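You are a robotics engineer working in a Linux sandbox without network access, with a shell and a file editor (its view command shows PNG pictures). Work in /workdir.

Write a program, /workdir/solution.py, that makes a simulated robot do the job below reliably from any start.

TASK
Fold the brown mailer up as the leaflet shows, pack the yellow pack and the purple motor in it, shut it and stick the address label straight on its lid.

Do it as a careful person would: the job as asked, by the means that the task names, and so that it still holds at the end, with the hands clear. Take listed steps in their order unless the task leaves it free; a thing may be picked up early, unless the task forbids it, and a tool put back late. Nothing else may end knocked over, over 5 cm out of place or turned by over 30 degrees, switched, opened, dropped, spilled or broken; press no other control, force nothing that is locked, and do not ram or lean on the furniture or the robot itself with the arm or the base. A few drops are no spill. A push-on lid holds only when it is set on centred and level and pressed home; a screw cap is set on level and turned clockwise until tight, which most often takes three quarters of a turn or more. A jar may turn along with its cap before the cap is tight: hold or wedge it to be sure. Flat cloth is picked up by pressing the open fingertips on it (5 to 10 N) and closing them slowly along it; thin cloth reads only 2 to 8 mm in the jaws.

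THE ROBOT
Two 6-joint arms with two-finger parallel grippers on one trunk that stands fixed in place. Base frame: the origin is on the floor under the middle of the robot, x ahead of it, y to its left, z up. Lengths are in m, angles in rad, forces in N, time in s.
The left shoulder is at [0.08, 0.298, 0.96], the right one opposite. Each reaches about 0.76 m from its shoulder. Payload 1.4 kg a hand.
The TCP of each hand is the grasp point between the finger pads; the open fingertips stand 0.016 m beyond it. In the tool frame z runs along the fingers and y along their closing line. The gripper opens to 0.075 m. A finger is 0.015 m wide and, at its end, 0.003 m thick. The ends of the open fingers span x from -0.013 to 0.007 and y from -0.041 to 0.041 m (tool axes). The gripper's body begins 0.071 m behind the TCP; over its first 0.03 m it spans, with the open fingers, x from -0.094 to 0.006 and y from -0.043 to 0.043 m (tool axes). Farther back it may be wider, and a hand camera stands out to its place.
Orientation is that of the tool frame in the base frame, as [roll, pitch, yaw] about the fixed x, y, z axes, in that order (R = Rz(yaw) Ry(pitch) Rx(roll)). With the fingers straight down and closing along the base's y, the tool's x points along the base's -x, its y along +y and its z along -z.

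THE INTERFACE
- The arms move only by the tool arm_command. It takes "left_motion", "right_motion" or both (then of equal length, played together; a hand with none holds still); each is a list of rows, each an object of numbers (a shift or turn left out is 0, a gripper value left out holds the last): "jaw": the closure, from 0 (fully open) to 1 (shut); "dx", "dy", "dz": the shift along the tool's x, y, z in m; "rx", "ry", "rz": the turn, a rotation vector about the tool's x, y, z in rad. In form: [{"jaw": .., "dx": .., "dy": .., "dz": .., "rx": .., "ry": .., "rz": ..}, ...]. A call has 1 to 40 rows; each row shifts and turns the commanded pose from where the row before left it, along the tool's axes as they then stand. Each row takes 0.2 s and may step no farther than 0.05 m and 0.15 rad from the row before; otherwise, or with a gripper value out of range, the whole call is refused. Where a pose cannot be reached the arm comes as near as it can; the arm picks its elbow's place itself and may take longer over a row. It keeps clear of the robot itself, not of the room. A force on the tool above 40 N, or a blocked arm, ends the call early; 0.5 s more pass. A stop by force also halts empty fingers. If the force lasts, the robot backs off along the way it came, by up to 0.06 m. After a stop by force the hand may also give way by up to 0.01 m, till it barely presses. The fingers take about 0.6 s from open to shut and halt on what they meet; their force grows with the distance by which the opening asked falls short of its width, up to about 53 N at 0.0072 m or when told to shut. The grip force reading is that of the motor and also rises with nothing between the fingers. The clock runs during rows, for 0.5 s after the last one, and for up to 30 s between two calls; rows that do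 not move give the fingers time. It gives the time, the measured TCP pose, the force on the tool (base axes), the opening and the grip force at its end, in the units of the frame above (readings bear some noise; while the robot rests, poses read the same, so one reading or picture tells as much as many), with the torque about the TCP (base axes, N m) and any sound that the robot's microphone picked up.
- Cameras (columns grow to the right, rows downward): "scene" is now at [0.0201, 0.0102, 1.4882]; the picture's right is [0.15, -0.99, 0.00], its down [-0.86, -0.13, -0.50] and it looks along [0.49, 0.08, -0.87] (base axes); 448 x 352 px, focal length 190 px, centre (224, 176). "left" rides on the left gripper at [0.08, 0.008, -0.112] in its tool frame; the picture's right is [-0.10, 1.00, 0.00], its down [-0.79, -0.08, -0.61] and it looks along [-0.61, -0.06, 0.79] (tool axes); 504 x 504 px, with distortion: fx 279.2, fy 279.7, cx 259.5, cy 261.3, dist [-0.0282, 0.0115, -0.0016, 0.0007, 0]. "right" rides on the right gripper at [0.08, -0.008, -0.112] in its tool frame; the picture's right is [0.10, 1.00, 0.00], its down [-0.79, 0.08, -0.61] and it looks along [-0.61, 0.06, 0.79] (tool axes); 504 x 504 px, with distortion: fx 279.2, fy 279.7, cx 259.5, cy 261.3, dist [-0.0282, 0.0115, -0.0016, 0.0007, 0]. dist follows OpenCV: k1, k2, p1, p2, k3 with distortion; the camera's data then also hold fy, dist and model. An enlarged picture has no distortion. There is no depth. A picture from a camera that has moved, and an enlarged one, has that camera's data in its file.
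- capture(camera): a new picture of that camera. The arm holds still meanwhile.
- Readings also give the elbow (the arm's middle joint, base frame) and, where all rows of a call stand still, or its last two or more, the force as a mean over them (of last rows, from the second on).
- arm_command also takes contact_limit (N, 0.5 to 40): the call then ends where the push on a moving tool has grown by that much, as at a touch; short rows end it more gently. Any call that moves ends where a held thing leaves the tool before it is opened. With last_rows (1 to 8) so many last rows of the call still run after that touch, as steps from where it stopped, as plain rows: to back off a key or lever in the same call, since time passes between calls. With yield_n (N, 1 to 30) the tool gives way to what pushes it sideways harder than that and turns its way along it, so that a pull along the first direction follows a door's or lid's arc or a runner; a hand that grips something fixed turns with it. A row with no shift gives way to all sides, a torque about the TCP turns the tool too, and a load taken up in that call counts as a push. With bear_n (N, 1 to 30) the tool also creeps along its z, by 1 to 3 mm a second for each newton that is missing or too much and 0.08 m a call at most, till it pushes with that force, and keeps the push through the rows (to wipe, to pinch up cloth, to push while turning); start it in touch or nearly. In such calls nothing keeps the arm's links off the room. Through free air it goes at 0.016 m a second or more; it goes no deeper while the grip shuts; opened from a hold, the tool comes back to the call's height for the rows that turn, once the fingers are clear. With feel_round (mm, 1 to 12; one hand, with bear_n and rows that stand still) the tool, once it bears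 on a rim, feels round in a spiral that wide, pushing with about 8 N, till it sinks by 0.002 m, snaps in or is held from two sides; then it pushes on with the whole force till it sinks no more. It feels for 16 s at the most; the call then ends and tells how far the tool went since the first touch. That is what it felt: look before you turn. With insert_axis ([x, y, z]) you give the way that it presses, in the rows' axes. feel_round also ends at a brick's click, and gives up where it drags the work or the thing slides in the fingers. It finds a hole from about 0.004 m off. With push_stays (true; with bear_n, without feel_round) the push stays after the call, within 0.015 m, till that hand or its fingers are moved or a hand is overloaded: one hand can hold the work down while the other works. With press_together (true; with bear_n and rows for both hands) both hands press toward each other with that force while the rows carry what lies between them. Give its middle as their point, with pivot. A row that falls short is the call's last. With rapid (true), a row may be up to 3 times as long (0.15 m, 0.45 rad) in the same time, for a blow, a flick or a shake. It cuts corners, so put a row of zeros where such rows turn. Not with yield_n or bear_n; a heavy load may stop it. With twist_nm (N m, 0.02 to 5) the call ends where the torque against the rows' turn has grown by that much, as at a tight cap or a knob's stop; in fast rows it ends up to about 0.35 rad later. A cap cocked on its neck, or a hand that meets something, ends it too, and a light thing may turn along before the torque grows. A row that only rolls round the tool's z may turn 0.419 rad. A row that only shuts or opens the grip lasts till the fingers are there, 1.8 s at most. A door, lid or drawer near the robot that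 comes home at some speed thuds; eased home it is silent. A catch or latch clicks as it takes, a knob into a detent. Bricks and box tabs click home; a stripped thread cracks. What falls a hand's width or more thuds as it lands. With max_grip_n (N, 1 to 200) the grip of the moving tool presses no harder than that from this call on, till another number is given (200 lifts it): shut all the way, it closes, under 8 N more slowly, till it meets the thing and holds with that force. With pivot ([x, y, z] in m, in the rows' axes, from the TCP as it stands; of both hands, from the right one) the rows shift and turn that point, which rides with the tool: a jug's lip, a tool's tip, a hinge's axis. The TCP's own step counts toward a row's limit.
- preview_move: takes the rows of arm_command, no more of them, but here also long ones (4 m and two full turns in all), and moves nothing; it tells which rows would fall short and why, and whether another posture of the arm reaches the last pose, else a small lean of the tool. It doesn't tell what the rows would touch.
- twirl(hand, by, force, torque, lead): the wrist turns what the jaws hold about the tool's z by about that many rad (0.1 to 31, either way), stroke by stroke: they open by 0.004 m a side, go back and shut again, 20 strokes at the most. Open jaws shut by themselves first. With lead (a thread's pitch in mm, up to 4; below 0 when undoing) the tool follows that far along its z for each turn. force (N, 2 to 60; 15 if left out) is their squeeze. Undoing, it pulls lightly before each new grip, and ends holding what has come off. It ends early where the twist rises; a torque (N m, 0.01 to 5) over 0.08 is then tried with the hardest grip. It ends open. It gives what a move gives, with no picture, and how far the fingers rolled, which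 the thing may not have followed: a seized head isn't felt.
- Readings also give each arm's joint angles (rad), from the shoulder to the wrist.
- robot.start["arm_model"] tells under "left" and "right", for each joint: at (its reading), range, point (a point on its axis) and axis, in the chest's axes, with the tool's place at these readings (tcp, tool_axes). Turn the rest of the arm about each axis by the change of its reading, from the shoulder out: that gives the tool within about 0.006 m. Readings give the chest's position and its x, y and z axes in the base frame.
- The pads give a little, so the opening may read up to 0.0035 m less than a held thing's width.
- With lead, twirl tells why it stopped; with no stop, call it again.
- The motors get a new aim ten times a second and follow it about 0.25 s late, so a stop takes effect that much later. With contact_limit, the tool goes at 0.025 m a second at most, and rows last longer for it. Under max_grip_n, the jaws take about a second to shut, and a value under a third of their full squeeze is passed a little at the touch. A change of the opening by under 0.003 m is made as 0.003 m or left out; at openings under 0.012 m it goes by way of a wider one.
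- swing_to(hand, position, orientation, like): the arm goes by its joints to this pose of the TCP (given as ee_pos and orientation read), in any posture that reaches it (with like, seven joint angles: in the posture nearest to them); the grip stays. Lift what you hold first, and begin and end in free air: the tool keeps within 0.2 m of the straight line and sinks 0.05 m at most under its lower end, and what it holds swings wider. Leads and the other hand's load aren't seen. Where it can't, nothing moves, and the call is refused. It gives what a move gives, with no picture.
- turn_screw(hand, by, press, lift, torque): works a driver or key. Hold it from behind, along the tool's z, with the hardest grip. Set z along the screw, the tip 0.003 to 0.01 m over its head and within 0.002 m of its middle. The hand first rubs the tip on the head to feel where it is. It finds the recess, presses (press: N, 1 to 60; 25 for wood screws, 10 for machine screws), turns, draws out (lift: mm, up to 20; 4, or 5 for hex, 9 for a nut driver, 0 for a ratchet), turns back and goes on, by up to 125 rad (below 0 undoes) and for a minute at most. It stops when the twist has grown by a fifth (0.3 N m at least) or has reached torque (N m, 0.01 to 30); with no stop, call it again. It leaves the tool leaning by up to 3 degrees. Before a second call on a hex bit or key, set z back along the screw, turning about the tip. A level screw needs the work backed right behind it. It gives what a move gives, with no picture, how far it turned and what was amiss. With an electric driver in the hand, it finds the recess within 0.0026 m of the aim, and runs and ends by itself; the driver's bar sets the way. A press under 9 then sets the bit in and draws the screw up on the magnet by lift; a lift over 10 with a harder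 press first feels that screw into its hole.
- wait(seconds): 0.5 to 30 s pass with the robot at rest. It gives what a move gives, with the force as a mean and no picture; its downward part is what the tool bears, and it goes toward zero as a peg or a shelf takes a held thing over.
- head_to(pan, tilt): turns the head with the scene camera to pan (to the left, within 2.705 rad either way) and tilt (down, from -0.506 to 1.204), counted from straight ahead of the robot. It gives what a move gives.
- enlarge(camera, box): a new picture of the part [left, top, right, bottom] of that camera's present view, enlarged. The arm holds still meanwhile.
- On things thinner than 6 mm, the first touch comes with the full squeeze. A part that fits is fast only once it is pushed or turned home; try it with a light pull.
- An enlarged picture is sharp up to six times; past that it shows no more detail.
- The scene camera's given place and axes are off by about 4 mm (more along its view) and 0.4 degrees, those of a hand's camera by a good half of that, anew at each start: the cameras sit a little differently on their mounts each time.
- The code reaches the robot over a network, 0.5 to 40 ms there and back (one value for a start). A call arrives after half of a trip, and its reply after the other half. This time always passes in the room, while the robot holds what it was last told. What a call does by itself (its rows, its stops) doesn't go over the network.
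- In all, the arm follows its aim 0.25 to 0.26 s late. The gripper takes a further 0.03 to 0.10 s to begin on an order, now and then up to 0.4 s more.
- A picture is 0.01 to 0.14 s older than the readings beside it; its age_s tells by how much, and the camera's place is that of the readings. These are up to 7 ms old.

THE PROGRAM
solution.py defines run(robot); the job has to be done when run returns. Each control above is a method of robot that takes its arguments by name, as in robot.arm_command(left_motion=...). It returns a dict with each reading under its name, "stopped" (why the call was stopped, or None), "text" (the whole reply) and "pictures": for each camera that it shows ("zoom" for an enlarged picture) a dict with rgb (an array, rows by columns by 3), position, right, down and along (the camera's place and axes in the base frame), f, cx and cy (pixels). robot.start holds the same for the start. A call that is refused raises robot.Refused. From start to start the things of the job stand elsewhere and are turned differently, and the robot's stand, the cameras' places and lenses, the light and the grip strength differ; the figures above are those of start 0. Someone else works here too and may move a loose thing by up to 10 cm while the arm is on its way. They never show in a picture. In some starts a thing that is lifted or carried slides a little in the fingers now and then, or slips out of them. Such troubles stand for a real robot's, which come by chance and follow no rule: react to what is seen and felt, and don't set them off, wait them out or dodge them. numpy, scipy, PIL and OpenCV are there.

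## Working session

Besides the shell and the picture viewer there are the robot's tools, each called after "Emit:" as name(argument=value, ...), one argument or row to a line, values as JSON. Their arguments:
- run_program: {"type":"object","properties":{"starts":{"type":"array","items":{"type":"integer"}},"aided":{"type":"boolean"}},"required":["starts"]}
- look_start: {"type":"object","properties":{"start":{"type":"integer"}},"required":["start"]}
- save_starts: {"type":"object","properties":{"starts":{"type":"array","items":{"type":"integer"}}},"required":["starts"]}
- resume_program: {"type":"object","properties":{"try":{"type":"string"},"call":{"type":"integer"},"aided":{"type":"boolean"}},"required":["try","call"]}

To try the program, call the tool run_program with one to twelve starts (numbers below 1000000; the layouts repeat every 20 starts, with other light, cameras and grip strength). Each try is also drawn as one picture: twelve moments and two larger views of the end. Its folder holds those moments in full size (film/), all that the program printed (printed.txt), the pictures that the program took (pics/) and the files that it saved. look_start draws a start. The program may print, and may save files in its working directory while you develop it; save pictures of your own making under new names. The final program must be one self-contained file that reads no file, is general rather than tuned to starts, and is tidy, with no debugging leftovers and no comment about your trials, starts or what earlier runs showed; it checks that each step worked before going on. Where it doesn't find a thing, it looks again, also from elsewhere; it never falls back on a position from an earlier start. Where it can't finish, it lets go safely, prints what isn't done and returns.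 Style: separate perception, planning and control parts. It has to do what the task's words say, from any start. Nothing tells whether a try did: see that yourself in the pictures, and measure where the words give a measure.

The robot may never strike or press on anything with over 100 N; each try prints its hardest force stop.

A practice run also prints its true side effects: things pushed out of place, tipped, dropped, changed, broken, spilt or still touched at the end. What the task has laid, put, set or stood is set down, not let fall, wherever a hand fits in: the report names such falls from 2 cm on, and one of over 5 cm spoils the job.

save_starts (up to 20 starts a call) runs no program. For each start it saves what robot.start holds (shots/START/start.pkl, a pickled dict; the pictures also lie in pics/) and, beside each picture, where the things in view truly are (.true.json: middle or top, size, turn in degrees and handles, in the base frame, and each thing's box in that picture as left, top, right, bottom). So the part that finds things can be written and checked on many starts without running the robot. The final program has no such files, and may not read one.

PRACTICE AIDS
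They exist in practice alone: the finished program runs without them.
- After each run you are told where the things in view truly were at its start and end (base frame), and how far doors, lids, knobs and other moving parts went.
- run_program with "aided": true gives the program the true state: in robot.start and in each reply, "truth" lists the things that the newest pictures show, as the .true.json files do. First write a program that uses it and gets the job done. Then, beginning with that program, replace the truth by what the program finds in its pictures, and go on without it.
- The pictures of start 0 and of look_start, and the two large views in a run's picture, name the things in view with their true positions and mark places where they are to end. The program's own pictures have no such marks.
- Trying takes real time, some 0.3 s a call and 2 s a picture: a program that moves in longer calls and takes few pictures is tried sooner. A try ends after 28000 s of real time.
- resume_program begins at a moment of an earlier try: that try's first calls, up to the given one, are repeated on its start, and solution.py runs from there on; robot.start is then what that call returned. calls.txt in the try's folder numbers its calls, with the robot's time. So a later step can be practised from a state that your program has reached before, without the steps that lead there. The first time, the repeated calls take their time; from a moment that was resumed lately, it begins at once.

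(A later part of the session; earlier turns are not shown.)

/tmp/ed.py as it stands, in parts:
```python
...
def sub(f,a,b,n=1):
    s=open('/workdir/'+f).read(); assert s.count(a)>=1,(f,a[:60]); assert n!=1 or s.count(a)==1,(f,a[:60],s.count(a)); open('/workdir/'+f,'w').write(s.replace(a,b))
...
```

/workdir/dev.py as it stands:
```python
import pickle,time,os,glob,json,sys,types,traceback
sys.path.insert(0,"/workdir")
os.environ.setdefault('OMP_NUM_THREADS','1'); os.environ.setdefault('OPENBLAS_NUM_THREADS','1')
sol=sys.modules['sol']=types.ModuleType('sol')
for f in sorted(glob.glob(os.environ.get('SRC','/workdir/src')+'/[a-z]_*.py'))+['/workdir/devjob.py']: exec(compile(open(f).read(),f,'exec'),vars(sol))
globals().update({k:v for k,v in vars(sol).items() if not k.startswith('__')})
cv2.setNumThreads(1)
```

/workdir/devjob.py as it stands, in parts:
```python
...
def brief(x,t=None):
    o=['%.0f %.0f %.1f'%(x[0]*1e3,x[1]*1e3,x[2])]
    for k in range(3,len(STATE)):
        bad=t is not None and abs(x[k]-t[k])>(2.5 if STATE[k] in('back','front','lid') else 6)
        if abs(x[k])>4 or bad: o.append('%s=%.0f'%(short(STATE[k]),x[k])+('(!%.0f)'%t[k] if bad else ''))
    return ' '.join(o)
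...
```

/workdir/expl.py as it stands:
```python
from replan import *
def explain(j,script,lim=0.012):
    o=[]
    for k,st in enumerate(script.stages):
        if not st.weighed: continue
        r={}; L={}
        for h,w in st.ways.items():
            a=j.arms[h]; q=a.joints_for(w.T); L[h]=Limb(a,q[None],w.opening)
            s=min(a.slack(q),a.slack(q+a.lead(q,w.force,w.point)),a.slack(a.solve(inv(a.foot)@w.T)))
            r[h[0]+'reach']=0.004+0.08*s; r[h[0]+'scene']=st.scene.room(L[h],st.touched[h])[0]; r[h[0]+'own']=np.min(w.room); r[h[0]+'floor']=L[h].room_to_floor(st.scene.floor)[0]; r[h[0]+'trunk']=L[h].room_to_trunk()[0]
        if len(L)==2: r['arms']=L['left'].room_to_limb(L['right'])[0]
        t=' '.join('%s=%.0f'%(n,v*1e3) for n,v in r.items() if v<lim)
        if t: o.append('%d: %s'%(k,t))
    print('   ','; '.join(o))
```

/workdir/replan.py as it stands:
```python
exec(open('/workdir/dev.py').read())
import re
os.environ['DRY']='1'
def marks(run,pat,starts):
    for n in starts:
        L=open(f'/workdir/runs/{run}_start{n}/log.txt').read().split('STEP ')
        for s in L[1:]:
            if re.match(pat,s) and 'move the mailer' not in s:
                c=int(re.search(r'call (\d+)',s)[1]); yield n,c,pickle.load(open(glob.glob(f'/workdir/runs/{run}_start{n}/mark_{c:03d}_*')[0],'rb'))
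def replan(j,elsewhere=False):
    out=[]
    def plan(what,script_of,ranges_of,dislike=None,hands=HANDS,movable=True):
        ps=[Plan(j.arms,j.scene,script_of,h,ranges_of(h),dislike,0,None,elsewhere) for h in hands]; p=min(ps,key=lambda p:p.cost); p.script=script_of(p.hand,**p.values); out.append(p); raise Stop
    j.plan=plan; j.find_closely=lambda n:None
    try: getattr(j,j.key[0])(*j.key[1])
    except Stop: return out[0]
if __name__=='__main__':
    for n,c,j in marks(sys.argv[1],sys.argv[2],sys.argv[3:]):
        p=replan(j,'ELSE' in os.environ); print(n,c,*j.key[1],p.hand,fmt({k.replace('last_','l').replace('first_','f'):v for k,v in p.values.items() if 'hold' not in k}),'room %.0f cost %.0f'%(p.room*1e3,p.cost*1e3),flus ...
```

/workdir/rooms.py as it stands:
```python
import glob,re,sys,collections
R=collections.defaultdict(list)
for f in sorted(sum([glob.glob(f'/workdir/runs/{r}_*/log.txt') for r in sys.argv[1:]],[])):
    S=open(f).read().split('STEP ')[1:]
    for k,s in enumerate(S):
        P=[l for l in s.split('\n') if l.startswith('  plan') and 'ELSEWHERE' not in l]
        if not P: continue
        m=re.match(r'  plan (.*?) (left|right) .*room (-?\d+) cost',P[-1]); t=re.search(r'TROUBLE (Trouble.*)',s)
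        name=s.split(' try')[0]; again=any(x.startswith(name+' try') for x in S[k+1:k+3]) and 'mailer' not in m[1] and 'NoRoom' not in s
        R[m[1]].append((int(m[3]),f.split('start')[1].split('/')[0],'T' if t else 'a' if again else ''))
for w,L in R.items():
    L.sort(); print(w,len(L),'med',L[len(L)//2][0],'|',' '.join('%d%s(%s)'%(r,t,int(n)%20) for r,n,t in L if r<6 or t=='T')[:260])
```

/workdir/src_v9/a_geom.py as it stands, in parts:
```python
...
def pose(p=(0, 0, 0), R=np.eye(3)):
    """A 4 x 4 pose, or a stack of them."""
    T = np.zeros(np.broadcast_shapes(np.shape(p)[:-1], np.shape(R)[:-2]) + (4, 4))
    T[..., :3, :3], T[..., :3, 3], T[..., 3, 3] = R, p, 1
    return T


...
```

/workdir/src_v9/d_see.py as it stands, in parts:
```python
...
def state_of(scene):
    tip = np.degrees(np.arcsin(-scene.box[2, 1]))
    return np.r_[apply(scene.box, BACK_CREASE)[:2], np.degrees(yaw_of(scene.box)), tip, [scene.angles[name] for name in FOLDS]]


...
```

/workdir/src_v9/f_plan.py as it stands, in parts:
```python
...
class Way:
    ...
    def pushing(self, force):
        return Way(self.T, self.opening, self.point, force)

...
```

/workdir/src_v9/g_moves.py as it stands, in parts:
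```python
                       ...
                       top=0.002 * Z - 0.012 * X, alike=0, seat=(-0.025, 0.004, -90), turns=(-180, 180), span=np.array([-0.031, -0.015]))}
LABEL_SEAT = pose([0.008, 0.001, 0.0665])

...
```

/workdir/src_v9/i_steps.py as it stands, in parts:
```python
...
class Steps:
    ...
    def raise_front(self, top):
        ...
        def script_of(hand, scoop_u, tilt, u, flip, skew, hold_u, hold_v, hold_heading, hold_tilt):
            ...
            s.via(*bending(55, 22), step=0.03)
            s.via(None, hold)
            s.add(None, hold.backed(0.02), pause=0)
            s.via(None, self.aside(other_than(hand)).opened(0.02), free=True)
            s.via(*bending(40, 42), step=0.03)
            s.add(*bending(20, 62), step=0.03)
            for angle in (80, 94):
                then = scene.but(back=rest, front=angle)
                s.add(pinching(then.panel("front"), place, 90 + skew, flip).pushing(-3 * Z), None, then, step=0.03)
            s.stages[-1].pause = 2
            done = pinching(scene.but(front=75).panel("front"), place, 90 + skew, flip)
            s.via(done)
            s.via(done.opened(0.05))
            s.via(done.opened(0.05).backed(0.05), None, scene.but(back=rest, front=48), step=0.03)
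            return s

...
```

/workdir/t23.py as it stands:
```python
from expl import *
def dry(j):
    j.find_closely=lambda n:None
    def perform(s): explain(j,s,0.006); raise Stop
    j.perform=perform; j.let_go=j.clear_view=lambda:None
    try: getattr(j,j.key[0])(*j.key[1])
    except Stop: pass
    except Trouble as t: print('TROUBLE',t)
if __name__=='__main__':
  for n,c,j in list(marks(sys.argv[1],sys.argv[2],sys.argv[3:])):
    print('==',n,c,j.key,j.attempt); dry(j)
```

```bash
cd /workdir && cat src/h_ctrl.py | sed -n 1,185p
```

```text
# ======================================================================================
# Control: moving the hands
# ======================================================================================
class Hands:
    """Turns ways into the robot's rows, allowing for the arms' errors and softness."""

    def __init__(self, robot, arms):
        self.robot, self.arms, self.reading = robot, arms, robot.start
        self.commanded, self.way, self.bias, self.sounds, self.unsure = {}, {}, {}, [], set()
        for hand in HANDS:
            self.way[hand], self.bias[hand] = Way(self.pose(hand), self.opening(hand)), np.zeros(3)
            self.take_as_it_stands(hand)

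    def call(self, control, **arguments):
        try:
            reply = getattr(self.robot, control)(**arguments)
        except self.robot.Refused as refusal:
            raise Trouble(str(refusal)) from refusal
        if "left_ee_pos" in reply:
            self.reading = reply
        return reply

    def joints(self, hand):
        return np.array(self.reading[hand + "_joint angles"])[JOINTS]

    def opening(self, hand):
        return float(self.reading[hand + "_opening"])

    def holds_something(self, hand):
        return self.opening(hand) > self.way[hand].opening + 0.012

    def pose(self, hand):
        arm, q, w = self.arms[hand], self.joints(hand), self.way.get(hand)
        return arm.true_pose(q - JOINT_FLEX * arm.torques(q, w.force, w.point) if w else q)

    def limb(self, hand):
        return Limb(self.arms[hand], self.joints(hand)[None], self.opening(hand))

    def miss(self, hand):
        """From where the tool's working point should be to where it is."""
        w = self.way[hand]
        return apply(self.pose(hand), w.point) - apply(w.T, w.point)

    def pose_as_read(self, hand):
        return pose(self.reading[hand + "_ee_pos"], Rotation.from_euler("xyz", self.reading[hand + "_orientation"]).as_matrix())

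    def take_as_it_stands(self, hand):
        self.commanded[hand] = self.pose_as_read(hand)
        self.unsure.add(hand)

    def _row(self, hand, poses, q, opening):
        """The row that leads from the last of these poses toward joint angles; adds the pose that it leads to."""
        step = twist_of(inv(poses[-1]) @ self.arms[hand].chain(q)[0])
        step *= min(1, 0.049 / (np.linalg.norm(step[:3]) + 1e-9), 0.148 / (np.linalg.norm(step[3:]) + 1e-9))
        poses.append(poses[-1] @ twist(step))
        return dict(zip(("dx", "dy", "dz", "rx", "ry", "rz"), step.tolist()),
                    jaw=float(np.clip(1 - opening / FULL_OPENING, 0, 1)))

    def _play(self, aims, carrying=False, **options):
        """Plays each hand's aims, which are joint angles and an opening. The robot also ends a call where a row falls
        a little short, or where card slides between the fingers as a lost load would; then the rest is played on."""
        count, done, stop = max(map(len, aims.values())), 0, None
        for _ in range(count // 40 + 14):
            poses = {hand: [self.commanded[hand]] for hand in aims}
            reply = self.call("arm_command", **options, **{
                hand + "_motion": [self._row(hand, poses[hand], *own[min(k, len(own) - 1)]) for k in range(done, min(done + 40, count))]
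                for hand, own in aims.items()})
            self.sounds += re.findall(r"click|thud", reply["text"])
            short = re.findall(r"(left|right) hand out of reach.*?row (\d+).*?short by ([\d.]+) m and ([\d.]+) rad", reply["text"])
            played = min([int(row) for _, row, _, _ in short], default=min(40, count - done))
            self.commanded.update({hand: own[played] for hand, own in poses.items()})
            if reply["stopped"]:
                stop = reply["stopped"]
                for hand in HANDS:
                    self.take_as_it_stands(hand)
                if carrying or "left the tool" not in stop:
                    break
                played, count = max(int(re.search(r"row (\d+)", reply["text"])[1]) - 1, 0), count + 1
            elif short:
                stop = "a pose is out of reach"
                if not all([self._fell_short(hand, *poses[hand][played - 1:played + 1], float(shift), float(turn)) for hand, _, shift, turn in short]):
                    break
            done += played
            if done >= count:
                return
        self.way.update({hand: Way(self.pose(hand), self.way[hand].opening) for hand in aims})
        raise Trouble(stop)

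    def _fell_short(self, hand, before, aimed, shift, turn):
        """Reckons where a row that fell short by so much has left the command; tells whether that is near enough."""
        arm, q, w = self.arms[hand], self.joints(hand), self.way[hand]
        lag = twist_of(inv(aimed) @ arm.chain(q + arm.lead(q, w.force, w.point))[0])
        self.commanded[hand] = aimed @ twist(np.r_[shift * unit(lag[:3]), turn * unit(lag[3:])])
        self.unsure.add(hand)
        return shift < (0.022 if w.force.any() else 0.012) and turn < 0.1

    def make_sure(self, hand):
        """In free air: gives the robot the commanded pose outright, after a stop has left it known only roughly."""
        if hand in self.unsure:
            T = self.commanded[hand]
            self.call("swing_to", hand=hand, position=T[:3, 3].tolist(), like=list(self.reading[hand + "_joint angles"]),
                      orientation=Rotation.from_matrix(T[:3, :3]).as_euler("xyz").tolist())
            self.unsure.remove(hand)

    def follow(self, legs, **options):
        """Takes the hands through legs, each a way for every hand that moves and the length of a row."""
        last = dict(self.way)
        aims = {hand: [] for hand in HANDS if last[hand].force.any() or any(hand in ways for ways, _ in legs)}
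        for ways, step in legs:
            count = max(self._rows_needed(last[hand], w, step) for hand, w in ways.items())
            for hand in aims:
                arm, a, b = self.arms[hand], last[hand], ways.get(hand, last[hand])
                for share in np.arange(1, count + 1) / count:
                    q = arm.joints_for(shifted(blend(a.T, b.T, share, b.point), self.bias[hand]))
                    q = q + (1 - share) * arm.lead(q, a.force, a.point) + share * arm.lead(q, b.force, b.point)
                    if arm.slack(q) < -0.05:
                        raise Trouble(f"the {hand} hand cannot reach")
                    aims[hand].append((q, a.opening + share * (b.opening - a.opening)))
                last[hand] = b
        self.way = last
        self._play(aims, **options)

    def go(self, hand, *ways, step=0.02, **options):
        self.follow([({hand: w}, step) for w in ways], **options)

    def wait(self, seconds):
        self.call("wait", seconds=seconds)

    @staticmethod
    def _rows_needed(a, b, step):
        return int(np.ceil(max(0.5, np.linalg.norm(apply(a.T, b.point) - apply(b.T, b.point)) / step,
                               np.linalg.norm(a.T[:3, 3] - b.T[:3, 3]) / 0.035, np.linalg.norm(a.force - b.force) / 3,
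                               np.linalg.norm(rotvec(a.T[:3, :3].T @ b.T[:3, :3])) / 0.12,
                               abs(a.opening - b.opening) / 0.02) - 1e-6))

    def settle(self, hand, within=0.001):
        """In free air: aims past the way by what the joints' friction leaves."""
        for _ in range(3):
            miss = self.miss(hand)
            if np.linalg.norm(miss) < within or np.linalg.norm(self.bias[hand]) > 0.008:
                return
            self.bias[hand] = self.bias[hand] - np.clip(miss, -0.004, 0.004)
            self.go(hand, self.way[hand])

    def touch_down(self, hand):
        """While the fingers press on something level: takes its height to be as they feel it."""
        self.bias[hand] = np.clip(self.miss(hand)[2], -0.008, 0.004) * Z

    def _joint_path(self, hand, goal, scene, other, load):
        """Joint angles, a row apart, that take a hand to a way through free air."""
        arm = self.arms[hand]
        q, there = arm.solve(self.commanded[hand]), arm.joints_for(goal.T)
        vias = route(arm, scene, q, there, goal.opening, other, load) if arm.slack(there) > -0.04 else None
        if vias is None:
            return None
        path = []
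        for via in vias:
            T = arm.chain(np.linspace(q, via, 100))[0]
            steps = inv(T[:-1]) @ T[1:]
            rows = np.r_[0, np.cumsum(np.maximum(np.linalg.norm(steps[:, :3, 3], axis=1) / 0.047,
                                                 Rotation.from_matrix(steps[:, :3, :3]).magnitude() / 0.143))]
            shares = np.interp(np.linspace(0, rows[-1], int(rows[-1]) + 2), rows, np.linspace(0, 1, 100))[1:]
            path += [q + share * (via - q) for share in shares]
            q = via
        return np.array(path + [there])

    def travel(self, goals, scene, load=None):
        """Takes hands to their ways through free air: together where they keep apart, else one by one."""
        for order in (list(goals), list(goals)[::-1]):
            limbs, paths = {hand: self.limb(hand) for hand in HANDS}, {}
            for hand in order:
                paths[hand] = self._joint_path(hand, goals[hand], scene, limbs[other_than(hand)], load)
                if paths[hand] is None:
                    break
                limbs[hand] = Limb(self.arms[hand], paths[hand][-1:], goals[hand].opening)
            else:
                break
        else:
            raise NoRoom("no free route for the " + " and ".join(goals) + " hand")
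        delay = 0
        while len(order) == 2 and delay < len(paths[order[0]]):
            time = np.arange(max(len(paths[order[0]]), len(paths[order[1]]) + delay))
            a, b = (Limb(self.arms[hand], paths[hand][np.clip(time - late, 0, len(paths[hand]) - 1)], FULL_OPENING)
```

```bash
cd /workdir && for f in runs/09[12]_*/log.txt runs/089_*/log.txt; do echo -n "$(echo $f | sed -E 's/.*start([0-9]+).*/\1/') "; sed -n '/STEP begin/,/STEP crease_front/p' $f | grep -E '^     (27|37) ' | sed -E 's/ c[0-9]+//; s/ [lr] o(60|20) e\S+ F\S+ \|/ |/' | tr '\n' ' ' | tr -s ' ' | cut -c1-175; echo; done | grep -v '^$' | head -40
```

```text
53001  27 l o20 e[-10, -1, -6] F[3, -2, 0] r o60 e[-3, -2, -3] F[3, 0, 16] | 516 -60 -90.0 tip=58 front=6 back=57 37 l o2 e[1, -2, 0] F[0, 1, 2] r o20 e[2, -1, -1] F[0, -1, 0] | 518
53022  27 r o20 e[2, -9, -7] F[3, 2, 0] l o60 e[2, 1, -1] F[-1, 0, 16] | 481 42 -9.0 tip=59 front=6 back=57 37 r o2 e[0, -3, -4] F[0, -1, 1] l o20 e[0, -1, -2] F[0, 0, 0] | 480 39 -
53043  27 r o20 e[-7, 1, -3] F[-3, -2, -1] l o60 e[-1, 1, -3] F[0, 1, 16] | 467 -10 -90.0 tip=59 front=6 back=59 37 r o3 e[-2, 1, -1] F[0, -1, 2] l o20 e[-1, 1, -4] F[0, 1, 0] | 464
53068  27 l o20 e[-14, 0, -2] F[-3, 1, 1] r o60 e[-1, -1, 0] F[2, 1, 16] | 465 29 -89.0 tip=56 front=7 back=56 37 l o2 e[0, 0, 4] F[0, 1, 6] r o20 e[-1, 0, -2] F[1, 0, 0] | 464 28 -
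53090  27 l o20 e[-2, 6, -6] F[0, 1, -1] r o60 e[-5, -4, -3] F[-1, 0, 16] | 502 58 -151.0 tip=60 front=6 back=58 37 l o2 e[-1, 2, -4] F[0, 0, 1] r o20 e[3, -1, 2] F[1, 0, 0] | 502 6
53112  27 l o20 e[-6, -3, -4] F[-1, -2, 0] r o60 e[-2, -2, 0] F[-2, -1, 17] | 409 29 -91.0 tip=58 front=7 back=58 37 l o2 e[-2, -3, -1] F[-1, 1, 0] r o19 e[2, 0, 0] F[1, -1, 1] | 40
53135  27 l o20 e[-7, 2, -3] F[1, 1, -1] r o60 e[-2, -5, -1] F[-3, -3, 18] | 410 175 -104.0 tip=59 front=6 back=59 37 l o3 e[-3, 1, -2] F[-1, 0, 2] r o20 e[0, 0, 0] F[1, -1, 0] | 40
53158  27 r o20 e[-7, 1, -5] F[-1, 0, -1] l o60 e[-2, 4, -2] F[-3, 0, 17] | 509 -61 -90.0 tip=59 front=6 back=59 37 r o3 e[-3, 0, -3] F[-1, 1, 1] l o20 e[1, 1, -2] F[1, 0, -1] | 506
53179  27 r o20 e[-7, -4, -5] F[-3, -1, -1] l o60 e[-7, 1, -1] F[0, 0, 18] | 451 -81 -69.0 tip=59 front=6 back=56 37 r o2 e[-2, -1, -4] F[-1, 0, 1] l o20 e[0, 1, 2] F[1, 0, 0] | 449
53196  27 l o20 e[-10, -3, -3] F[-2, -1, 0] r o60 e[-2, 1, 0] F[-3, -2, 17] | 517 171 -91.0 tip=57 front=6 back=57 37 l o2 e[-1, -2, 1] F[-1, 1, 2] r o20 e[-1, -1, -1] F[0, 0, 0] | 
53217  27 r o20 e[5, -12, 0] F[-4, -4, 0] l o60 e[-1, 5, 0] F[-1, 2, 18] | 492 -44 32.0 tip=57 front=7 back=55 37 r o2 e[-2, -3, 7] F[0, 1, 8] l o20 e[-4, -2, 1] F[0, 0, 0] | 493 -4
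53224  27 l o20 e[-6, -3, -3] F[-4, 0, -2] r o60 e[-2, -5, -2] F[-2, -2, 16] | 409 193 -91.0 tip=60 front=6 back=57 37 l o3 e[-2, -1, -2] F[0, 0, 2] r o20 e[-3, -3, -1] F[1, 0, 1] |
54002  27 r o20 e[1, -6, -7] F[1, 0, 0] l o60 e[2, 1, -1] F[-2, 2, 17] | 482 58 7.0 tip=59 front=6 back=59 37 r o3 e[0, -1, -4] F[0, -1, 0] l o20 e[1, 1, -2] F[0, 0, -1] | 482 56 7.
54037  27 r o20 e[8, -13, -4] F[-3, -2, -1] l o60 e[-2, 4, 0] F[-1, 0, 18] | 491 -43 32.0 tip=55 front=7 back=55 37 r o3 e[1, -2, 3] F[1, -1, 3] l o20 e[-2, 1, -2] F[-1, 0, 1] | 493
54041  27 l o20 e[-11, -3, -8] F[0, -1, 1] r o60 e[-2, -1, -3] F[-4, -2, 16] | 516 -60 -90.0 tip=57 front=6 back=56 37 l o2 e[-1, -3, -2] F[-1, 0, 2] r o20 e[0, -1, 1] F[1, 0, 1] | 
54065  27 l o20 e[-8, 2, -4] F[-1, 1, 0] r o60 e[-2, -1, -1] F[-1, -1, 18] | 478 4 -107.0 tip=59 front=6 back=58 37 l o2 e[-3, 1, -1] F[-2, 0, 2] r o20 e[0, 2, 0] F[1, 0, 0] | 476 6
54086  27 l o20 e[-10, -4, -4] F[3, -2, -1] r o60 e[-3, -1, -4] F[-3, -1, 16] | 515 9 -90.0 tip=58 front=6 back=58 37 l o2 e[-2, -2, 0] F[-1, 0, 1] r o20 e[-3, -2, -3] F[0, 0, 0] | 
54107  27 l o20 e[-9, -4, -3] F[-2, 0, 0] r o60 e[-1, -5, -2] F[-2, -2, 18] | 518 71 -90.0 tip=58 front=6 back=58 37 l o3 e[-1, -4, 1] F[-1, 0, 3] r o20 e[0, -1, 2] F[0, -1, 0] | 51
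54129  27 l o20 e[-14, -4, -2] F[-3, -2, 2] r o60 e[-2, -4, 1] F[0, 1, 18] | 414 134 -90.0 tip=56 front=8 back=55 
54151  27 r o20 e[-7, 2, -3] F[-2, 0, 0] l o60 e[-2, 1, -2] F[-2, 1, 15] | 513 45 -84.0 tip=59 front=6 back=58 37 r o2 e[-1, 2, -1] F[0, 0, 2] l o20 e[1, -1, -2] F[1, 1, 0] | 512 45
54173  27 l o20 e[-11, -1, -3] F[0, 0, -1] r o60 e[-2, -3, -2] F[-1, 0, 18] | 467 140 -90.0 tip=57 front=7 back=57 37 l o3 e[-1, -2, 1] F[-1, 2, 2] r o20 e[5, 0, -2] F[1, 0, 0] | 46
54194  27 r o20 e[-9, 3, -4] F[-2, 0, 0] l o60 e[-1, 0, -2] F[0, 0, 17] | 514 -15 -90.0 tip=58 front=6 back=58 37 r o3 e[0, 3, 0] F[-2, 0, 1] l o20 e[-1, 3, -2] F[0, 0, 1] | 512 -15
54216  27 l o20 e[-6, -1, -4] F[-4, 0, -2] r o60 e[-3, -1, -3] F[-2, 0, 16] | 516 171 -91.0 tip=59 front=6 back=58 37 l o2 e[-1, 0, -1] F[-1, -1, 3] r o20 e[1, -1, -1] F[1, 0, 0] | 
54220  27 r o20 e[-10, 0, -4] F[-4, -2, -1] l o60 e[-1, 3, -4] F[-2, 0, 16] | 441 87 -72.0 tip=58 front=6 back=58 37 r o3 e[-3, 1, -2] F[0, -1, 1] l o20 e[0, 0, -2] F[1, 0, 1] | 440
51004  27 l o20 e[-6, -3, -3] F[-1, -1, -1] r o60 e[-2, -2, -1] F[1, 0, 17] | 410 193 -90.0 tip=60 front=6 back=60 37 l o2 e[-1, -2, -2] F[-1, 0, 1] r o20 e[1, 0, 0] F[0, -1, 0] | 4
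52000  27 r o20 e[-7, -3, -4] F[0, 1, -2] l o59 e[-2, 3, -3] F[0, 0, 17] | 440 88 -72.0 tip=59 front=6 back=55 37 r o2 e[-4, -4, -4] F[-1, -1, 0] l o19 e[0, 0, -5] F[0, 1, 0] | 436 
52022  27 r o21 e[2, -7, -4] F[3, 1, 0] l o60 e[-4, 3, -2] F[-1, 1, 17] | 488 51 1.0 tip=58 front=6 back=44 lid=14 37 r o2 e[0, -6, -2] F[0, -1, 3] l o20 e[-1, -2, -3] F[0, -1, 0] |
52045  27 l o20 e[-7, 2, -5] F[-4, 0, 0] r o60 e[-2, -1, -1] F[0, 0, 16] | 479 4 -107.0 tip=59 front=6 back=59 37 l o2 e[-2, 1, -3] F[-2, 0, 1] r o20 e[1, 0, 0] F[1, -1, 0] | 476 6 
52066  27 r o20 e[-11, 4, -7] F[1, 3, 1] l o60 e[-3, 2, 0] F[2, 1, 16] | 515 8 -90.0 tip=57 front=6 back=57 37 r o3 e[0, 2, -1] F[-1, -1, 3] l o20 e[0, 0, -2] F[0, 0, 1] | 514 8 -89
52087  27 l o20 e[-10, -7, -5] F[1, -2, 0] r o60 e[-3, -6, -1] F[-3, -2, 17] | 518 70 -90.0 tip=58 front=6 back=58 37 l o3 e[0, -5, 0] F[-2, 0, 2] r o20 e[-1, 1, 0] F[1, -1, 0] | 51
52109  27 l o20 e[-15, 0, -2] F[-5, 0, 1] r o60 e[-3, 0, 1] F[0, -1, 18] | 415 134 -90.0 tip=55 front=8 back=55 37 l o2 e[-1, 1, 7] F[-1, 0, 9] r o20 e[1, 0, -1] F[0, 0, 0] | 414 13
52131  27 r o20 e[-8, 1, -3] F[-1, 0, -1] l o60 e[-3, 3, -3] F[0, 1, 15] | 513 45 -84.0 tip=59 front=6 back=58 37 r o3 e[0, 1, 0] F[-1, -1, 2] l o20 e[0, 1, -1] F[0, 1, 1] | 513 45 
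52153  27 l o20 e[-7, 1, -5] F[0, 0, -1] r o60 e[0, -4, -3] F[0, -2, 17] | 467 140 -90.0 tip=59 front=6 back=59 37 l o2 e[-3, 0, -2] F[-2, 1, 1] r o20 e[1, 1, 1] F[0, -1, 0] | 463 1
52174  27 r o20 e[-8, 1, -7] F[-4, 0, 0] l o59 e[-3, 2, -4] F[-2, 1, 16] | 514 -16 -89.0 tip=59 front=6 back=58 37 r o2 e[-3, 0, -4] F[-2, 0, 1] l o20 e[0, 0, -2] F[0, 1, 0] | 510 -
52196  27 l o20 e[-6, -1, -4] F[-2, 0, 0] r o60 e[-7, 2, -3] F[-4, -2, 17] | 517 170 -92.0 tip=58 front=6 back=58 37 l o2 e[-1, -2, -1] F[-2, 0, 2] r o20 e[0, 2, -2] F[1, -1, 0] | 5
52217  27 r o20 e[7, -12, 1] F[-4, -3, 0] l o60 e[-4, 6, -3] F[-2, 2, 19] | 492 -43 32.0 tip=57 front=6 back=54 37 r o3 e[0, -2, 6] F[0, 0, 6] l o20 e[1, -2, -2] F[-1, 0, 0] | 494 -
```

```bash
cd /workdir && grep -n "# ---- the label" -A100 src/i_steps.py | cut -d- -f2- | cut -c1-200
```

```text
--- the label -------------------------------------------------------------------
    def stick_label(self):
        """Takes the label by the end that stands out of the feeder, peels it off and lays it on the lid, far end first."""
        if not self.label_grip:
            self.done.discard("label")
            self.find_closely("feeder")
        scene, label, hinge = self.scene, self.scene.blocks["feeder"][0] @ LABEL_ON_FEEDER, np.array([0, -0.012, 0])
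        goal = scene.box @ LABEL_SEAT

        def script_of(hand, u, slant, skew, flip, last_slant, hold_heading, hold_tilt):
            def holding(frame, slant, lift=0.0, ahead=0.0):
                frame = frame @ pose([0, ahead, lift]) @ turn_about(hinge, vec(-rad(slant), 0, 0))
                return pinching(frame, place, 90 + skew, flip)
            place = vec(u, -0.031, 0)
            grip = pinching(label @ turn_about(place, vec(-rad(slant), 0, 0)), place, 90 + skew, flip, 0.03)
            hold = straddling(goal @ pose(-CARD / 2 * Z), 0, 0.02, hold_heading, hold_tilt, 0.02)
            s = Script(hand, scene, ["feeder", "lid"], ["lid"])
            load = inv(holding(label, 0).T) @ label @ pose(0.01 * Y), np.array([0.06, 0.06, 0.02])
            if not self.label_grip:
                s.add(grip.backed(0.05))
                s.via(grip.backed(0.04), pause=0, check=lambda: self.confirm(hand, "feeder", scene.blocks["feeder"][0]))
                s.add(grip, step=0.01, settle=True)
                s.via(grip.opened(0.016))
                s.via(holding(label, slant), step=0.005, pause=0.5, check=lambda: self.done.add("label"))
                s.add(holding(label, slant, 0.03, 0.004), step=0.005)
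                s.add(holding(label, slant, 0.085, 0.02), step=0.008, pause=0, check=lambda: self.label_grip.update(u=u, skew=skew, flip=flip))
            s.add(holding(goal, last_slant, 0.08), free=True, load=load)
            s.via(holding(goal, last_slant, 0.055 * sin(np.mean(last_slant)) + 0.025, 0.006), pause=0, check=self.check_unmoved)
            s.via(holding(goal, last_slant, 0.055 * sin(np.mean(last_slant)) + 0.008, 0.006), step=0.01, settle=True)
            laid = holding(goal, last_slant)
            s.add(laid, step=0.005, pause=0, check=self.label_grip.clear)
            s.add(None, hold.moved(0.04 * Z), free=True)
            s.add(None, hold.moved(0.002 * Z), step=0.01, pause=0)
            s.add(None, hold.pushing(-8 * Z), pause=0)
            below = Way(laid.T, 0.014, pad(laid.T[..., :3, :3], 0.014, Z))
            below = below.moved(apply(laid.T, TIP) - laid.T[..., :3, 3] - turned(laid.T[..., :3, :3], below.point))
            s.via(below, pause=0)
            s.add(below.moved(-0.03 * goal[:3, 1]), step=0.004, pause=0)
            s.add(below.moved(-0.03 * goal[:3, 1]).backed(0.03), hold)
            s.via(None, hold.moved(0.05 * Z))
            return s

        self.perform(self.plan("stick the label on", script_of, lambda hand: dict(
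            u=(-0.015, 0.015), slant=(15, 55), skew=(-60, 60), flip=(-1, 1), last_slant=(20, 50), **self.pin(hand, (0, 48)))
            | {name: (value, value) for name, value in self.label_grip.items()},
            lambda u, slant, skew, last_slant, **_: 0.1 * abs(u) + 2e-4 * (slant + last_slant) + 1e-4 * abs(skew), ["right"], False))

    def smooth_label(self):
        """Presses the label on, row by row from its far end, and with it the lid home."""
        scene = self.scene
        label = scene.box @ pose(np.r_[apply(inv(scene.box), self.label[:3, 3])[:2], LABEL_SEAT[2, 3]])

        def script_of(hand, tilt, flip):
            s = Script(hand, scene, ["lid"])
            for v in np.linspace(0.03, -0.032, 5):
                R = aim(90, tilt, 90 * np.sign(flip))
                on = way(label, vec(0, v, tip_reach(R, Z)), R, 0.036)
                s.add(on.moved((0.025 if s.stages else 0.04) * Z))
                s.via(on.moved(0.002 * Z), step=0.01, pause=0)
                s.via(on.pushing(-12 * Z), pause=0.5)
                s.via(on)
                s.via(on.moved(0.025 * Z))
            return s

        self.perform(self.plan("press the label on", script_of, lambda hand: dict(tilt=(-10, 35), flip=(-1, 1)),
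                               lambda tilt, **_: 1e-4 * abs(tilt), movable=False))
        self.done.add("smoothed")
```

```bash
cd /workdir && cat > t24.py <<'E'
from replan import *
import sol
for run,starts in (('092',[54002,54037,54041,54065,54107,54129,54194,54216]),('091',[53090,53043,53224,53196])):
  for n,c,j in marks(run,'stick_label try 0',starts):
    o=[]
    for u,v in ((0.008,0.001),(-0.002,-0.002)):
        sol.LABEL_SEAT[:2,3]=u,v; p=replan(j); o.append('room %.0f cost %.0f'%(p.room*1e3,p.cost*1e3))
    print(n,brief(state_of(j.scene))[:14],o,flush=True)
E
python t24.py; sed -n '/STEP stick_label/,$p' runs/092_start54065/log.txt | sed -E 's/ (fe|be|outer|top|inner|wing)[LR]=[0-9]+//g' | cut -c1-170 | head -20
```

```text
54002 503 12 -85.9 f ['room 17 cost 15', 'room 16 cost 14']
54037 499 17 -83.8 f ['room 14 cost 14', 'room 14 cost 13']
54041 520 19 -86.6 f ['room 15 cost 13', 'room 15 cost 12']
54065 495 -10 -94.4  ['room 16 cost 18', 'room 16 cost 17']
54107 463 131 -95.4  ['room 16 cost 17', 'room 16 cost 17']
54129 490 -12 -94.3  ['room 14 cost 16', 'room 15 cost 15']
54194 459 -44 -91.9  ['room 16 cost 17', 'room 16 cost 17']
54216 499 33 -81.2 f ['room 17 cost 10', 'room 17 cost 10']
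53090 534 -22 -92.7  ['room 12 cost 20', 'room 13 cost 19']
53043 509 21 -83.1 f ['room 16 cost 19', 'room 15 cost 18']
53224 430 152 -90.6  ['room 14 cost 18', 'room 14 cost 18']
53196 497 31 -82.2 f ['room 17 cost 10', 'room 17 cost 10']
STEP stick_label try 0 call 472 t=981
  close p473 packIN 34 8 94 (2 2 0) motorIN -26 4 -88 (2 1 2) feeder 482 -304 -90 (-3 2 -1)
  plan stick the label on right u=-8.87e-06 slant=43 skew=-19.6 flip=-1 last_slant=29.8 hold_heading=-1.1 hold_tilt=40.3 room 16 cost 18 2s 
     1 c476 r o30 e[-2, -2, 0] F[-1, 1, 2] l o30 e[-1, -1, -5] F[0, 0, -1] | 505 -13 -95.0 front=89 back=91 lid=92 tuck=88
  confirm 0.03 p477
     2 c479 r o30 e[0, 0, 0] F[0, 0, 1] l o30 e[-1, -1, -5] F[0, 0, 0] | 505 -13 -95.0 front=89 back=91 lid=92 tuck=88
     4 c481 r o0 e[1, -1, 2] F[-1, 0, 1] l o30 e[-1, -1, -5] F[0, 0, 0] | 505 -13 -95.0 front=89 back=91 lid=92 tuck=88
     6 c482 r o0 e[0, 0, -2] F[-1, 0, 0] l o30 e[-1, -1, -5] F[0, -1, 0] | 505 -13 -95.0 front=89 back=91 lid=92 tuck=88
     8 c484 r o0 e[0, 1, 2] F[-1, 0, 1] l o30 e[-1, -1, -5] F[0, 0, 0] | 505 -13 -95.0 front=89 back=91 lid=92 tuck=88
     9 c489 r o0 e[1, -1, 0] F[-1, -2, 0] l o30 e[-1, -1, -5] F[0, 0, 0] | 505 -13 -95.0 front=89 back=91 lid=92 tuck=88
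     10 c490 r o0 e[2, -1, 2] F[1, -1, 0] l o30 e[-1, -1, -5] F[0, 0, -1] | 505 -13 -95.0 front=89 back=91 lid=92 tuck=88
     12 c492 r o0 e[2, -1, 2] F[0, 0, 0] l o20 e[1, -1, 3] F[2, -1, 0] | 505 -13 -95.0 front=89 back=91 lid=92 tuck=88
     13 c493 r o0 e[2, -1, 1] F[0, 1, 0] l o20 e[-1, 2, 0] F[3, 0, 7] | 505 -13 -95.0 front=89 back=91 lid=92 tuck=88
     14 c494 r o14 e[0, -2, -3] F[0, -2, 0] l o20 e[-1, 2, 0] F[0, 0, 7] | 505 -13 -94.0 front=89 back=91 lid=92 tuck=88
     15 c495 r o14 e[1, -3, -3] F[0, -3, 1] l o20 e[-1, 2, 0] F[1, 0, 7] | 505 -13 -94.0 front=89 back=91 lid=92 tuck=88
     17 c496 r o14 e[0, -3, -1] F[0, 0, 0] l o20 e[0, 1, -6] F[-5, 2, -2] | 505 -13 -94.0 front=89 back=91 lid=92 tuck=88
  look p498 495 -10 -94.3 front=88 back=91 lid=90 tuck=90  | packIN 34 8 94 (3 3 -0) motorIN -26 4 -88 (2 2 2) feeder 482 -304 -90 (-3 -284 -1)
  label [13.  7. 66.] -178.2
STEP smooth_label try 0 call 499 t=1020
  plan press the label on right tilt=15.7 flip=-0.797 room 18 cost 2 1s 
```

```bash
cd /workdir && cat > /tmp/e.py <<'E'
import sys; sys.path.insert(0,'/workdir')
from ed import *
sub('g_moves','pose([0.008, 0.001, 0.0665])','pose([-0.002, -0.002, 0.0665])')
sub('i_steps','''flip).pushing(-3 * Z), None, then, step=0.03)''','''flip).pushing(-3 * Z), None, then, step=0.008)''')
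E
python /tmp/e.py; grep -n "LABEL_SEAT =" src/g_moves.py; grep -n "None, then, step=0.008" src/i_steps.py; grep -n "def fold_tuck" -A112 src/i_steps.py | cut -d- -f2- | cut -c1-190
```

```text
23:LABEL_SEAT = pose([-0.002, -0.002, 0.0665])
154:                s.add(pinching(then.panel("front"), place, 90 + skew, flip).pushing(-3 * Z), None, then, step=0.008)
664:    def fold_tuck(self, top=92):
        """Takes the tuck flap in the jaws and turns it over about its crease, bearing down on the upright lid."""
        scene = self.scene
        start = scene.angles["tuck"]

        def script_of(hand, u, slant, flip, reach):
            def at(angle, load=0.0):
                then = scene.but(tuck=angle)
                w = pinching(then.panel("tuck"), vec(side * u, 0.216 + reach, 0), -90 - side * slant, flip)
                hinge = apply(inv(w.T) @ then.panel("tuck"), np.array([0, 0.21, 0]))
                return Way(w.T, 0, hinge, -load * then.panel("lid")[:3, 1]), None, then
            side, s = -self.arms[hand].side, Script(hand, scene, ["tuck"])
            grip = at(start)[0].opened(0.03)
            s.add(grip.backed(0.04))
            s.add(grip, pause=0)
            s.via(grip.opened(0), pause=0.5, check=self.gripped(hand, "tuck flap"))
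            for angle in np.linspace(start, top, 6):
                s.add(*at(angle, 4))
            s.stages[-1].pause = 8
            s.via(*at(SET_SHARE * top, 1))
            done = at(SET_SHARE * top)[0].opened(0.03)
            s.via(done)
            s.add(done.backed(0.05))
            return s

        self.perform(self.plan("fold the tuck flap", script_of, lambda hand: dict(
            u=(0, 0.04), slant=(0, 60), flip=(-1, 1), reach=(0.025, 0.038))))

    def fold_wing(self, tag, top=165):
        """Pushes a wing over until it lies on the lid, so that it springs back to a little past square."""
        scene, name, side = self.scene, "wing" + tag, 1 if tag == "R" else -1
        angles, push = np.linspace(scene.angles[name] - 10, top, 8), 4 if self.attempt else 3
        parts = [part * (side, 1) for part in (rectangle(0.102, 0.128, 0.145, 0.185), rectangle(0.05, 0.092, 0.1165, 0.216),
                                               rectangle(0.08, 0.128, 0.192, 0.21))]

        def script_of(hand, v, heading, tilt, roll, last_heading, last_tilt, last_roll, turn_at, **hold):
            def at(angle, load=0.0):
                stance = between((heading, tilt, roll), (last_heading, last_tilt, last_roll), np.clip(0.5 + (angle - turn_at) / 130, 0, 1))
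                then = scene.but(lid=scene.angles["lid"] + 8 * load * cos(angle), **{name: angle})
                return sweeping(then.panel(name), OUTLINES[name], side * 0.112, v, scene.box[:3, :3] @ aim(*stance), load * push, parts)
            s = Script(hand, scene, [name])
            _, release = self.hold_front(s, at(angles[0]).backed(0.06), **hold, upright=92)
            self.sweep(s, name, at, angles, 0.07, 8)
            release()
            return s

        self.perform(self.plan("fold the " + name, script_of, lambda hand: dict(
            **self.HOLD_FRONT, **self.stance(hand, tilt=(0, 70)), **self.stance(hand, "last_", (0, 75)), turn_at=(50, 110), v=(0.162, 0.172)),
            lambda v, heading, roll, last_heading, last_roll, tilt, last_tilt, **_:
            0.1 * (v - 0.16) + 1e-5 * (abs(heading - last_heading) + abs(roll - last_roll) + tilt + last_tilt), [HANDS[side > 0]]))

    def shut_lid(self, bent=116):
        """Sets the open jaws astride the tuck's crease: one finger keeps the tuck bent while the other brings the lid
        down, until the tuck is inside the front wall."""
        scene = self.scene
        start, rest = scene.angles["lid"], scene.angles["tuck"]

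        def script_of(hand, u, across, flip, first_lean):
            def tool(lean, opening, direction):
                R = rot(vec(rad(lean), 0, 0)) @ aim(0, across, 90 + 90 * np.sign(flip))
                return R, opening, pad(R, opening, direction) + vec(TIP_HALF_WIDTH * np.clip(-7 * R[..., 2, 0], -1, 1), 0, 0)

            def astride(lid, tuck, load=1.0, lever=0.038):
                turn, then = first_lean + 0.8 * np.clip(lid - 22, 0, 35), scene.but(lid=lid, tuck=tuck)
                under, tip = panel_pose("lid", then.angles), apply(panel_pose("tuck", then.angles), vec(0, 0.216 + lever, -CARD / 2))
                reach = (apply(inv(under), tip)[2] + CARD / 2) / cos(lid - np.mean(turn))
                force = load * vec(0, min(4.2 * sin(lid), 2.2), -max(4.2 * cos(lid), 3.2))
                return way(scene.box, tip + vec(u, 0, 0), *tool(turn, reach if tuck > 95 else 0.055, Y), force), None, then

            def pressing(lid, turn, opening, force):
                then = scene.but(lid=lid, tuck=100)
                under = panel_pose("lid", then.angles)
                return way(scene.box, apply(under, vec(u, 0.18, -CARD / 2)), *tool(turn, opening, -Y), -force * Z), None, then

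            s = Script(hand, scene, ["tuck", "lid", "wingL", "wingR", "front"])
            s.release, on_top = FULL_OPENING, self.arrived(hand, 0.016 + 0.002 * self.attempt, "the jaws slid off the lid")
            if start < 60:
                s.add(astride(start, rest - 10, 0, 0.043)[0].moved(0.03 * Z))
                s.add(*astride(start, rest, 0, 0.043), step=0.01)
                s.add(*astride(min(start + 6, 48), 92, 0.8, 0.04), step=0.01)
                for lid in (22, 34, 45):
                    s.add(*astride(max(lid, min(start + 6, 48)), bent), step=0.008)
                for lid in (56, 66):
                    s.add(*astride(lid, bent), step=0.008, pause=0, check=on_top)
            else:
                s.add(pressing(start - 20, 16, 0.044, 0)[0])
            s.add(*pressing(74, 16, 0.044, 5), step=0.004, pause=0, check=on_top)
            s.add(*pressing(82, 8, 0.054, 5), step=0.004)
            s.add(*pressing(90, 4, 0.06, 6), step=0.004)
            s.add(*pressing(90, 4, 0.06, 12), pause=5)
            s.via(pressing(90, 4, 0.06, 0)[0], pause=0)
            for rise in (0.05, 0.115):
                s.add(pressing(90, 0, FULL_OPENING, 0)[0].moved(rise * Z), None, scene.but(lid=90, tuck=90))
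            return s

        self.perform(self.plan("shut the lid", script_of, lambda hand: dict(
            u=(-0.025, 0.025), across=(-35, 35), flip=(-1, 1), first_lean=(-8, 5)),
            lambda u, across, first_lean, **_: 0.1 * abs(u) + 2e-4 * abs(across) + 2e-4 * abs(first_lean + 4)))

    def open_lid(self):
        """Lifts a lid that has sprung back half way, so that there is room to bend the tuck past the front wall."""
        scene = self.scene
        start = scene.angles["lid"]

        def script_of(hand, u, v, heading, tilt, roll):
            def at(angle, push=0.0):
                then = scene.but(lid=angle, tuck=scene.angles["tuck"] - 6 * push)
                under = sweeping(then.panel("tuck") @ np.diag([-1, 1, -1, 1]), OUTLINES["tuck"], u, v, scene.box[:3, :3] @ aim(heading, tilt, roll), push)
                return under, None, then if push else scene.but(lid=min(angle - 7, start))
            s = Script(hand, scene, ["tuck"])
            s.add(at(start + 7)[0].backed(0.05))
            s.add(*at(start + 7))
            for angle in np.linspace(start, 20 - 5 * self.attempt, 4):
```

```bash
cd /workdir && sed -n 283,369p src/d_see.py | cut -c1-190; sed -n '/STEP pack motor try 0/,/STEP fold_wing/p' runs/089_start52153/log.txt | grep -E 'STEP|look|close|TEXT|confirm|^     3 ' | sed -E 's/ (fe|be|outer|top|inner|wing)[LR]=[0-9]+//g' | cut -c1-200 | head -20
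```

```text
    return np.array(np.meshgrid(*zip(low, high))).reshape(3, -1).T


SIZES = {"pack": np.array([0.056, 0.04, 0.026]), "motor": np.array([0.072, 0.066, 0.036]), "feeder": np.array([0.12, 0.142, 0.076])}
MOTOR_BODY = np.array([(0.023 * cos(a) - 0.013, 0.023 * sin(a), z) for a in range(0, 360, 20) for z in (-0.018, 0.002)])
MOTOR_PLUG = block((0.01, -0.013, -0.012), (0.028, 0.013, 0))
LABEL = block((-0.03, -0.04, 0), (0.03, 0.04, 0))
LABEL_ON_FEEDER = pose([0, -0.031, 0.037])
FEEDER_BODY = block((-0.06, -0.016, -0.075), (0.06, 0.102, 0))


def blobs(mask, least):
    """The pixels of each patch of a mask that is large enough, the largest first."""
    _, numbers, stats, _ = cv2.connectedComponentsWithStats(np.uint8(mask))
    return [np.argwhere(numbers == k)[:, ::-1] for k in np.argsort(-stats[:, 4]) if k and stats[k, 4] >= least]


def closed(mask, size):
    return cv2.morphologyEx(np.uint8(mask), cv2.MORPH_CLOSE, cv2.getStructuringElement(cv2.MORPH_ELLIPSE, (int(size) | 1,) * 2)) > 0


def find_board(view, z):
    """The corners of the green board, or None."""
    found = blobs(cv2.morphologyEx(np.uint8(view.green), cv2.MORPH_OPEN, np.ones((5, 5))), 2000)
    if not found:
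        return None
    P = view.on_level(np.vstack([pixels for pixels in found if len(pixels) > 0.2 * len(found[0])]), z)
    return np.c_[cv2.boxPoints(cv2.minAreaRect(np.float32(P[:, :2]))), [z] * 4]


def fit_shape(view, parts, middle, yaws):
    """The level pose at which the parts of a thing, each corners and a map of the pixels that speak for them, fit best,
    and how well (up to 1). The search starts with the first part at this middle."""
    def poses(values):
        return pose(vec(*values.T[:2], middle[2]), rot(vec(0, 0, rad(values[:, 2])))) @ pose(-parts[0][0].mean(0))

    def tally(T):
        masks = [(paint(image.shape, [view.pixels(apply(T, corners))]), image) for corners, image in parts]
        return np.sum([np.array([cv2.mean(image, mask)[0], 1]) * cv2.countNonZero(mask) for mask, image in masks], 0)

    def best(values):
        score = np.array([tally(T)[0] for T in poses(values)])
        return values[np.argmax(score)]

    found = best(np.array([(*middle[:2], yaw) for yaw in yaws]))
    for step in np.vstack([np.diag([0.002, 0.002, 5]) * size for size in (1, 0.5, 0.25, 0.15)]):
        found = best(found + np.outer([0, -1, 1, -2, 2, -3, 3], step))
    T = poses(found[None])[0]
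    score, area = tally(T)
    return T, score / max(area, 1)


def find_item(view, name, scene):
    """The pose of the pack or the motor on the board or in the mailer, or None."""
    per_metre = view.focal[0] / (view.T[2, 3] - scene.floor)
    colour = (view.yellow if name == "pack" else view.purple) & view.bench & ~view.hidden
    pixels = np.argwhere(colour)[:, ::-1]
    _, _, _, densest = cv2.minMaxLoc(cv2.blur(np.float32(colour), (int(0.04 * per_metre),) * 2))
    places = view.on_level(np.vstack([densest, pixels]), scene.floor)
    pixels = pixels[np.linalg.norm(places[1:] - places[0], axis=1) < 0.06]
    if len(pixels) < ((0.02 if name == "pack" else 0.009) * per_metre) ** 2:
        return None
    corners = block(-SIZES[name] / 2, SIZES[name] / 2) if name == "pack" else MOTOR_BODY
    middle = view.on_level((pixels.min(0) + pixels.max(0)) / 2, scene.floor + (SIZES[name][2] - CARD) / 2 + corners[:, 2].mean())
    middle = middle + CARD * Z * (scene.off_mailer(middle[None])[0] < 0)
    before = [part for part, T in scene.raised.items() if apply(inv(T), middle)[2] * apply(inv(T), view.T[:3, 3])[2] < 0]
    against = np.float32(np.abs(view.card) > 0.7) * ~mailer_mask(view, scene, before)
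    body = paint(colour.shape, [pixels]) > 0
    parts = [(corners, np.where(body, 1, -against))]
    if name == "motor":
        middle = apply(fit_shape(view, parts, middle, [0])[0], corners.mean(0))
        parts.append((MOTOR_PLUG, np.where(view.white & ~body, 1, -against)))
    T, fit = fit_shape(view, parts, middle, range(0, 360, 10))
    return T if fit > 0.3 else None


def find_label(view, z, over, on_feeder=True):
    """The pose of the label, which lies at this height over an area, or None."""
    per_metre = view.focal[0] / (view.T[2, 3] - z)
    white = closed(view.white, 0.012 * per_metre)
    parts = [(LABEL, np.float32(2 * white - 1))]
    if on_feeder:
        parts.append((FEEDER_BODY, np.float32(np.where(view.green, -0.3, 0.3) * ~white)))
    middles = [view.on_level(pixels.mean(0), z) for pixels in blobs(white, (0.035 * per_metre) ** 2)]
    found = [fit_shape(view, parts, middle, range(0, 360, 15)) for middle in middles if beyond(over[:, :2], middle) < 0.02]
    T, fit = max(found, key=lambda pair: pair[1], default=(None, 0))
    return T if fit > 0.2 else None
STEP pack motor try 0 call 356 t=783
  close p357 packIN 34 10 92 (2 1 -1) motor 534 316 -20 (0 -1 1) feeder 456 -176 -90 (-0 3 0)
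  confirm 0.03 p361
     3 c367 l o26 e[4, -1, 1] F[1, 0, 3] | 462 84 -90.0 front=90 back=90
   TEXT 369 arm_command ['heard: thud', 'stopped in row 9 (left hand): the held thing left the tool; the commanded pose is now the measured one']
  look p377 471 80 -90.6 front=89 back=90  | packIN 33 10 93 (2 1 -1) motor 441 192 -45 (5 -2 -14) feeder 456 -176 -90 (-0 3 0)
STEP pack motor try 1 call 378 t=806
  look p391 549 16 -90.5 front=89 back=90  | packIN 33 9 94 (1 1 1) motor 447 195 -43 (7 -2 -6) feeder 456 -176 -90 (0 2 0)
STEP pack motor try 1 call 392 t=828
  close p393 packIN 33 9 94 (1 1 1) motor 446 195 -45 (6 -1 -9) feeder 456 -176 -90 (0 2 0)
  confirm 0.48 p397
     3 c402 l o26 e[2, -4, 2] F[0, 0, 3] | 542 19 -90.0 front=90 back=90
  look p417 549 16 -90.6 front=89 back=90  | packIN 33 9 94 (1 1 0) motorIN -32 -26 -116 (-14 5 154) feeder 456 -176 -90 (-0 3 0)
STEP nudge motor try 0 call 418 t=859
  look p423 549 15 -90.5 front=89 back=90  | packIN 33 9 94 (1 1 1) motorIN -33 -26 -116 (-14 5 154) feeder 456 -176 -90 (-0 3 0)
STEP nudge motor try 1 call 424 t=864
  look p429 549 15 -90.5 front=89 back=90  | packIN 33 9 94 (1 1 1) motorIN -33 -26 -116 (-14 5 154) feeder 456 -176 -90 (0 3 0)
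STEP nudge motor try 2 call 430 t=869
     3 c436 r o23 e[4, -5, -6] F[0, 1, 3] | 542 19 -90.0 front=89 back=90
  look p439 548 16 -90.4 front=89 back=90  | packIN 33 9 94 (1 1 1) motorIN -20 -27 -58 (-12 -7 213) feeder 456 -176 -90 (0 3 0)
```

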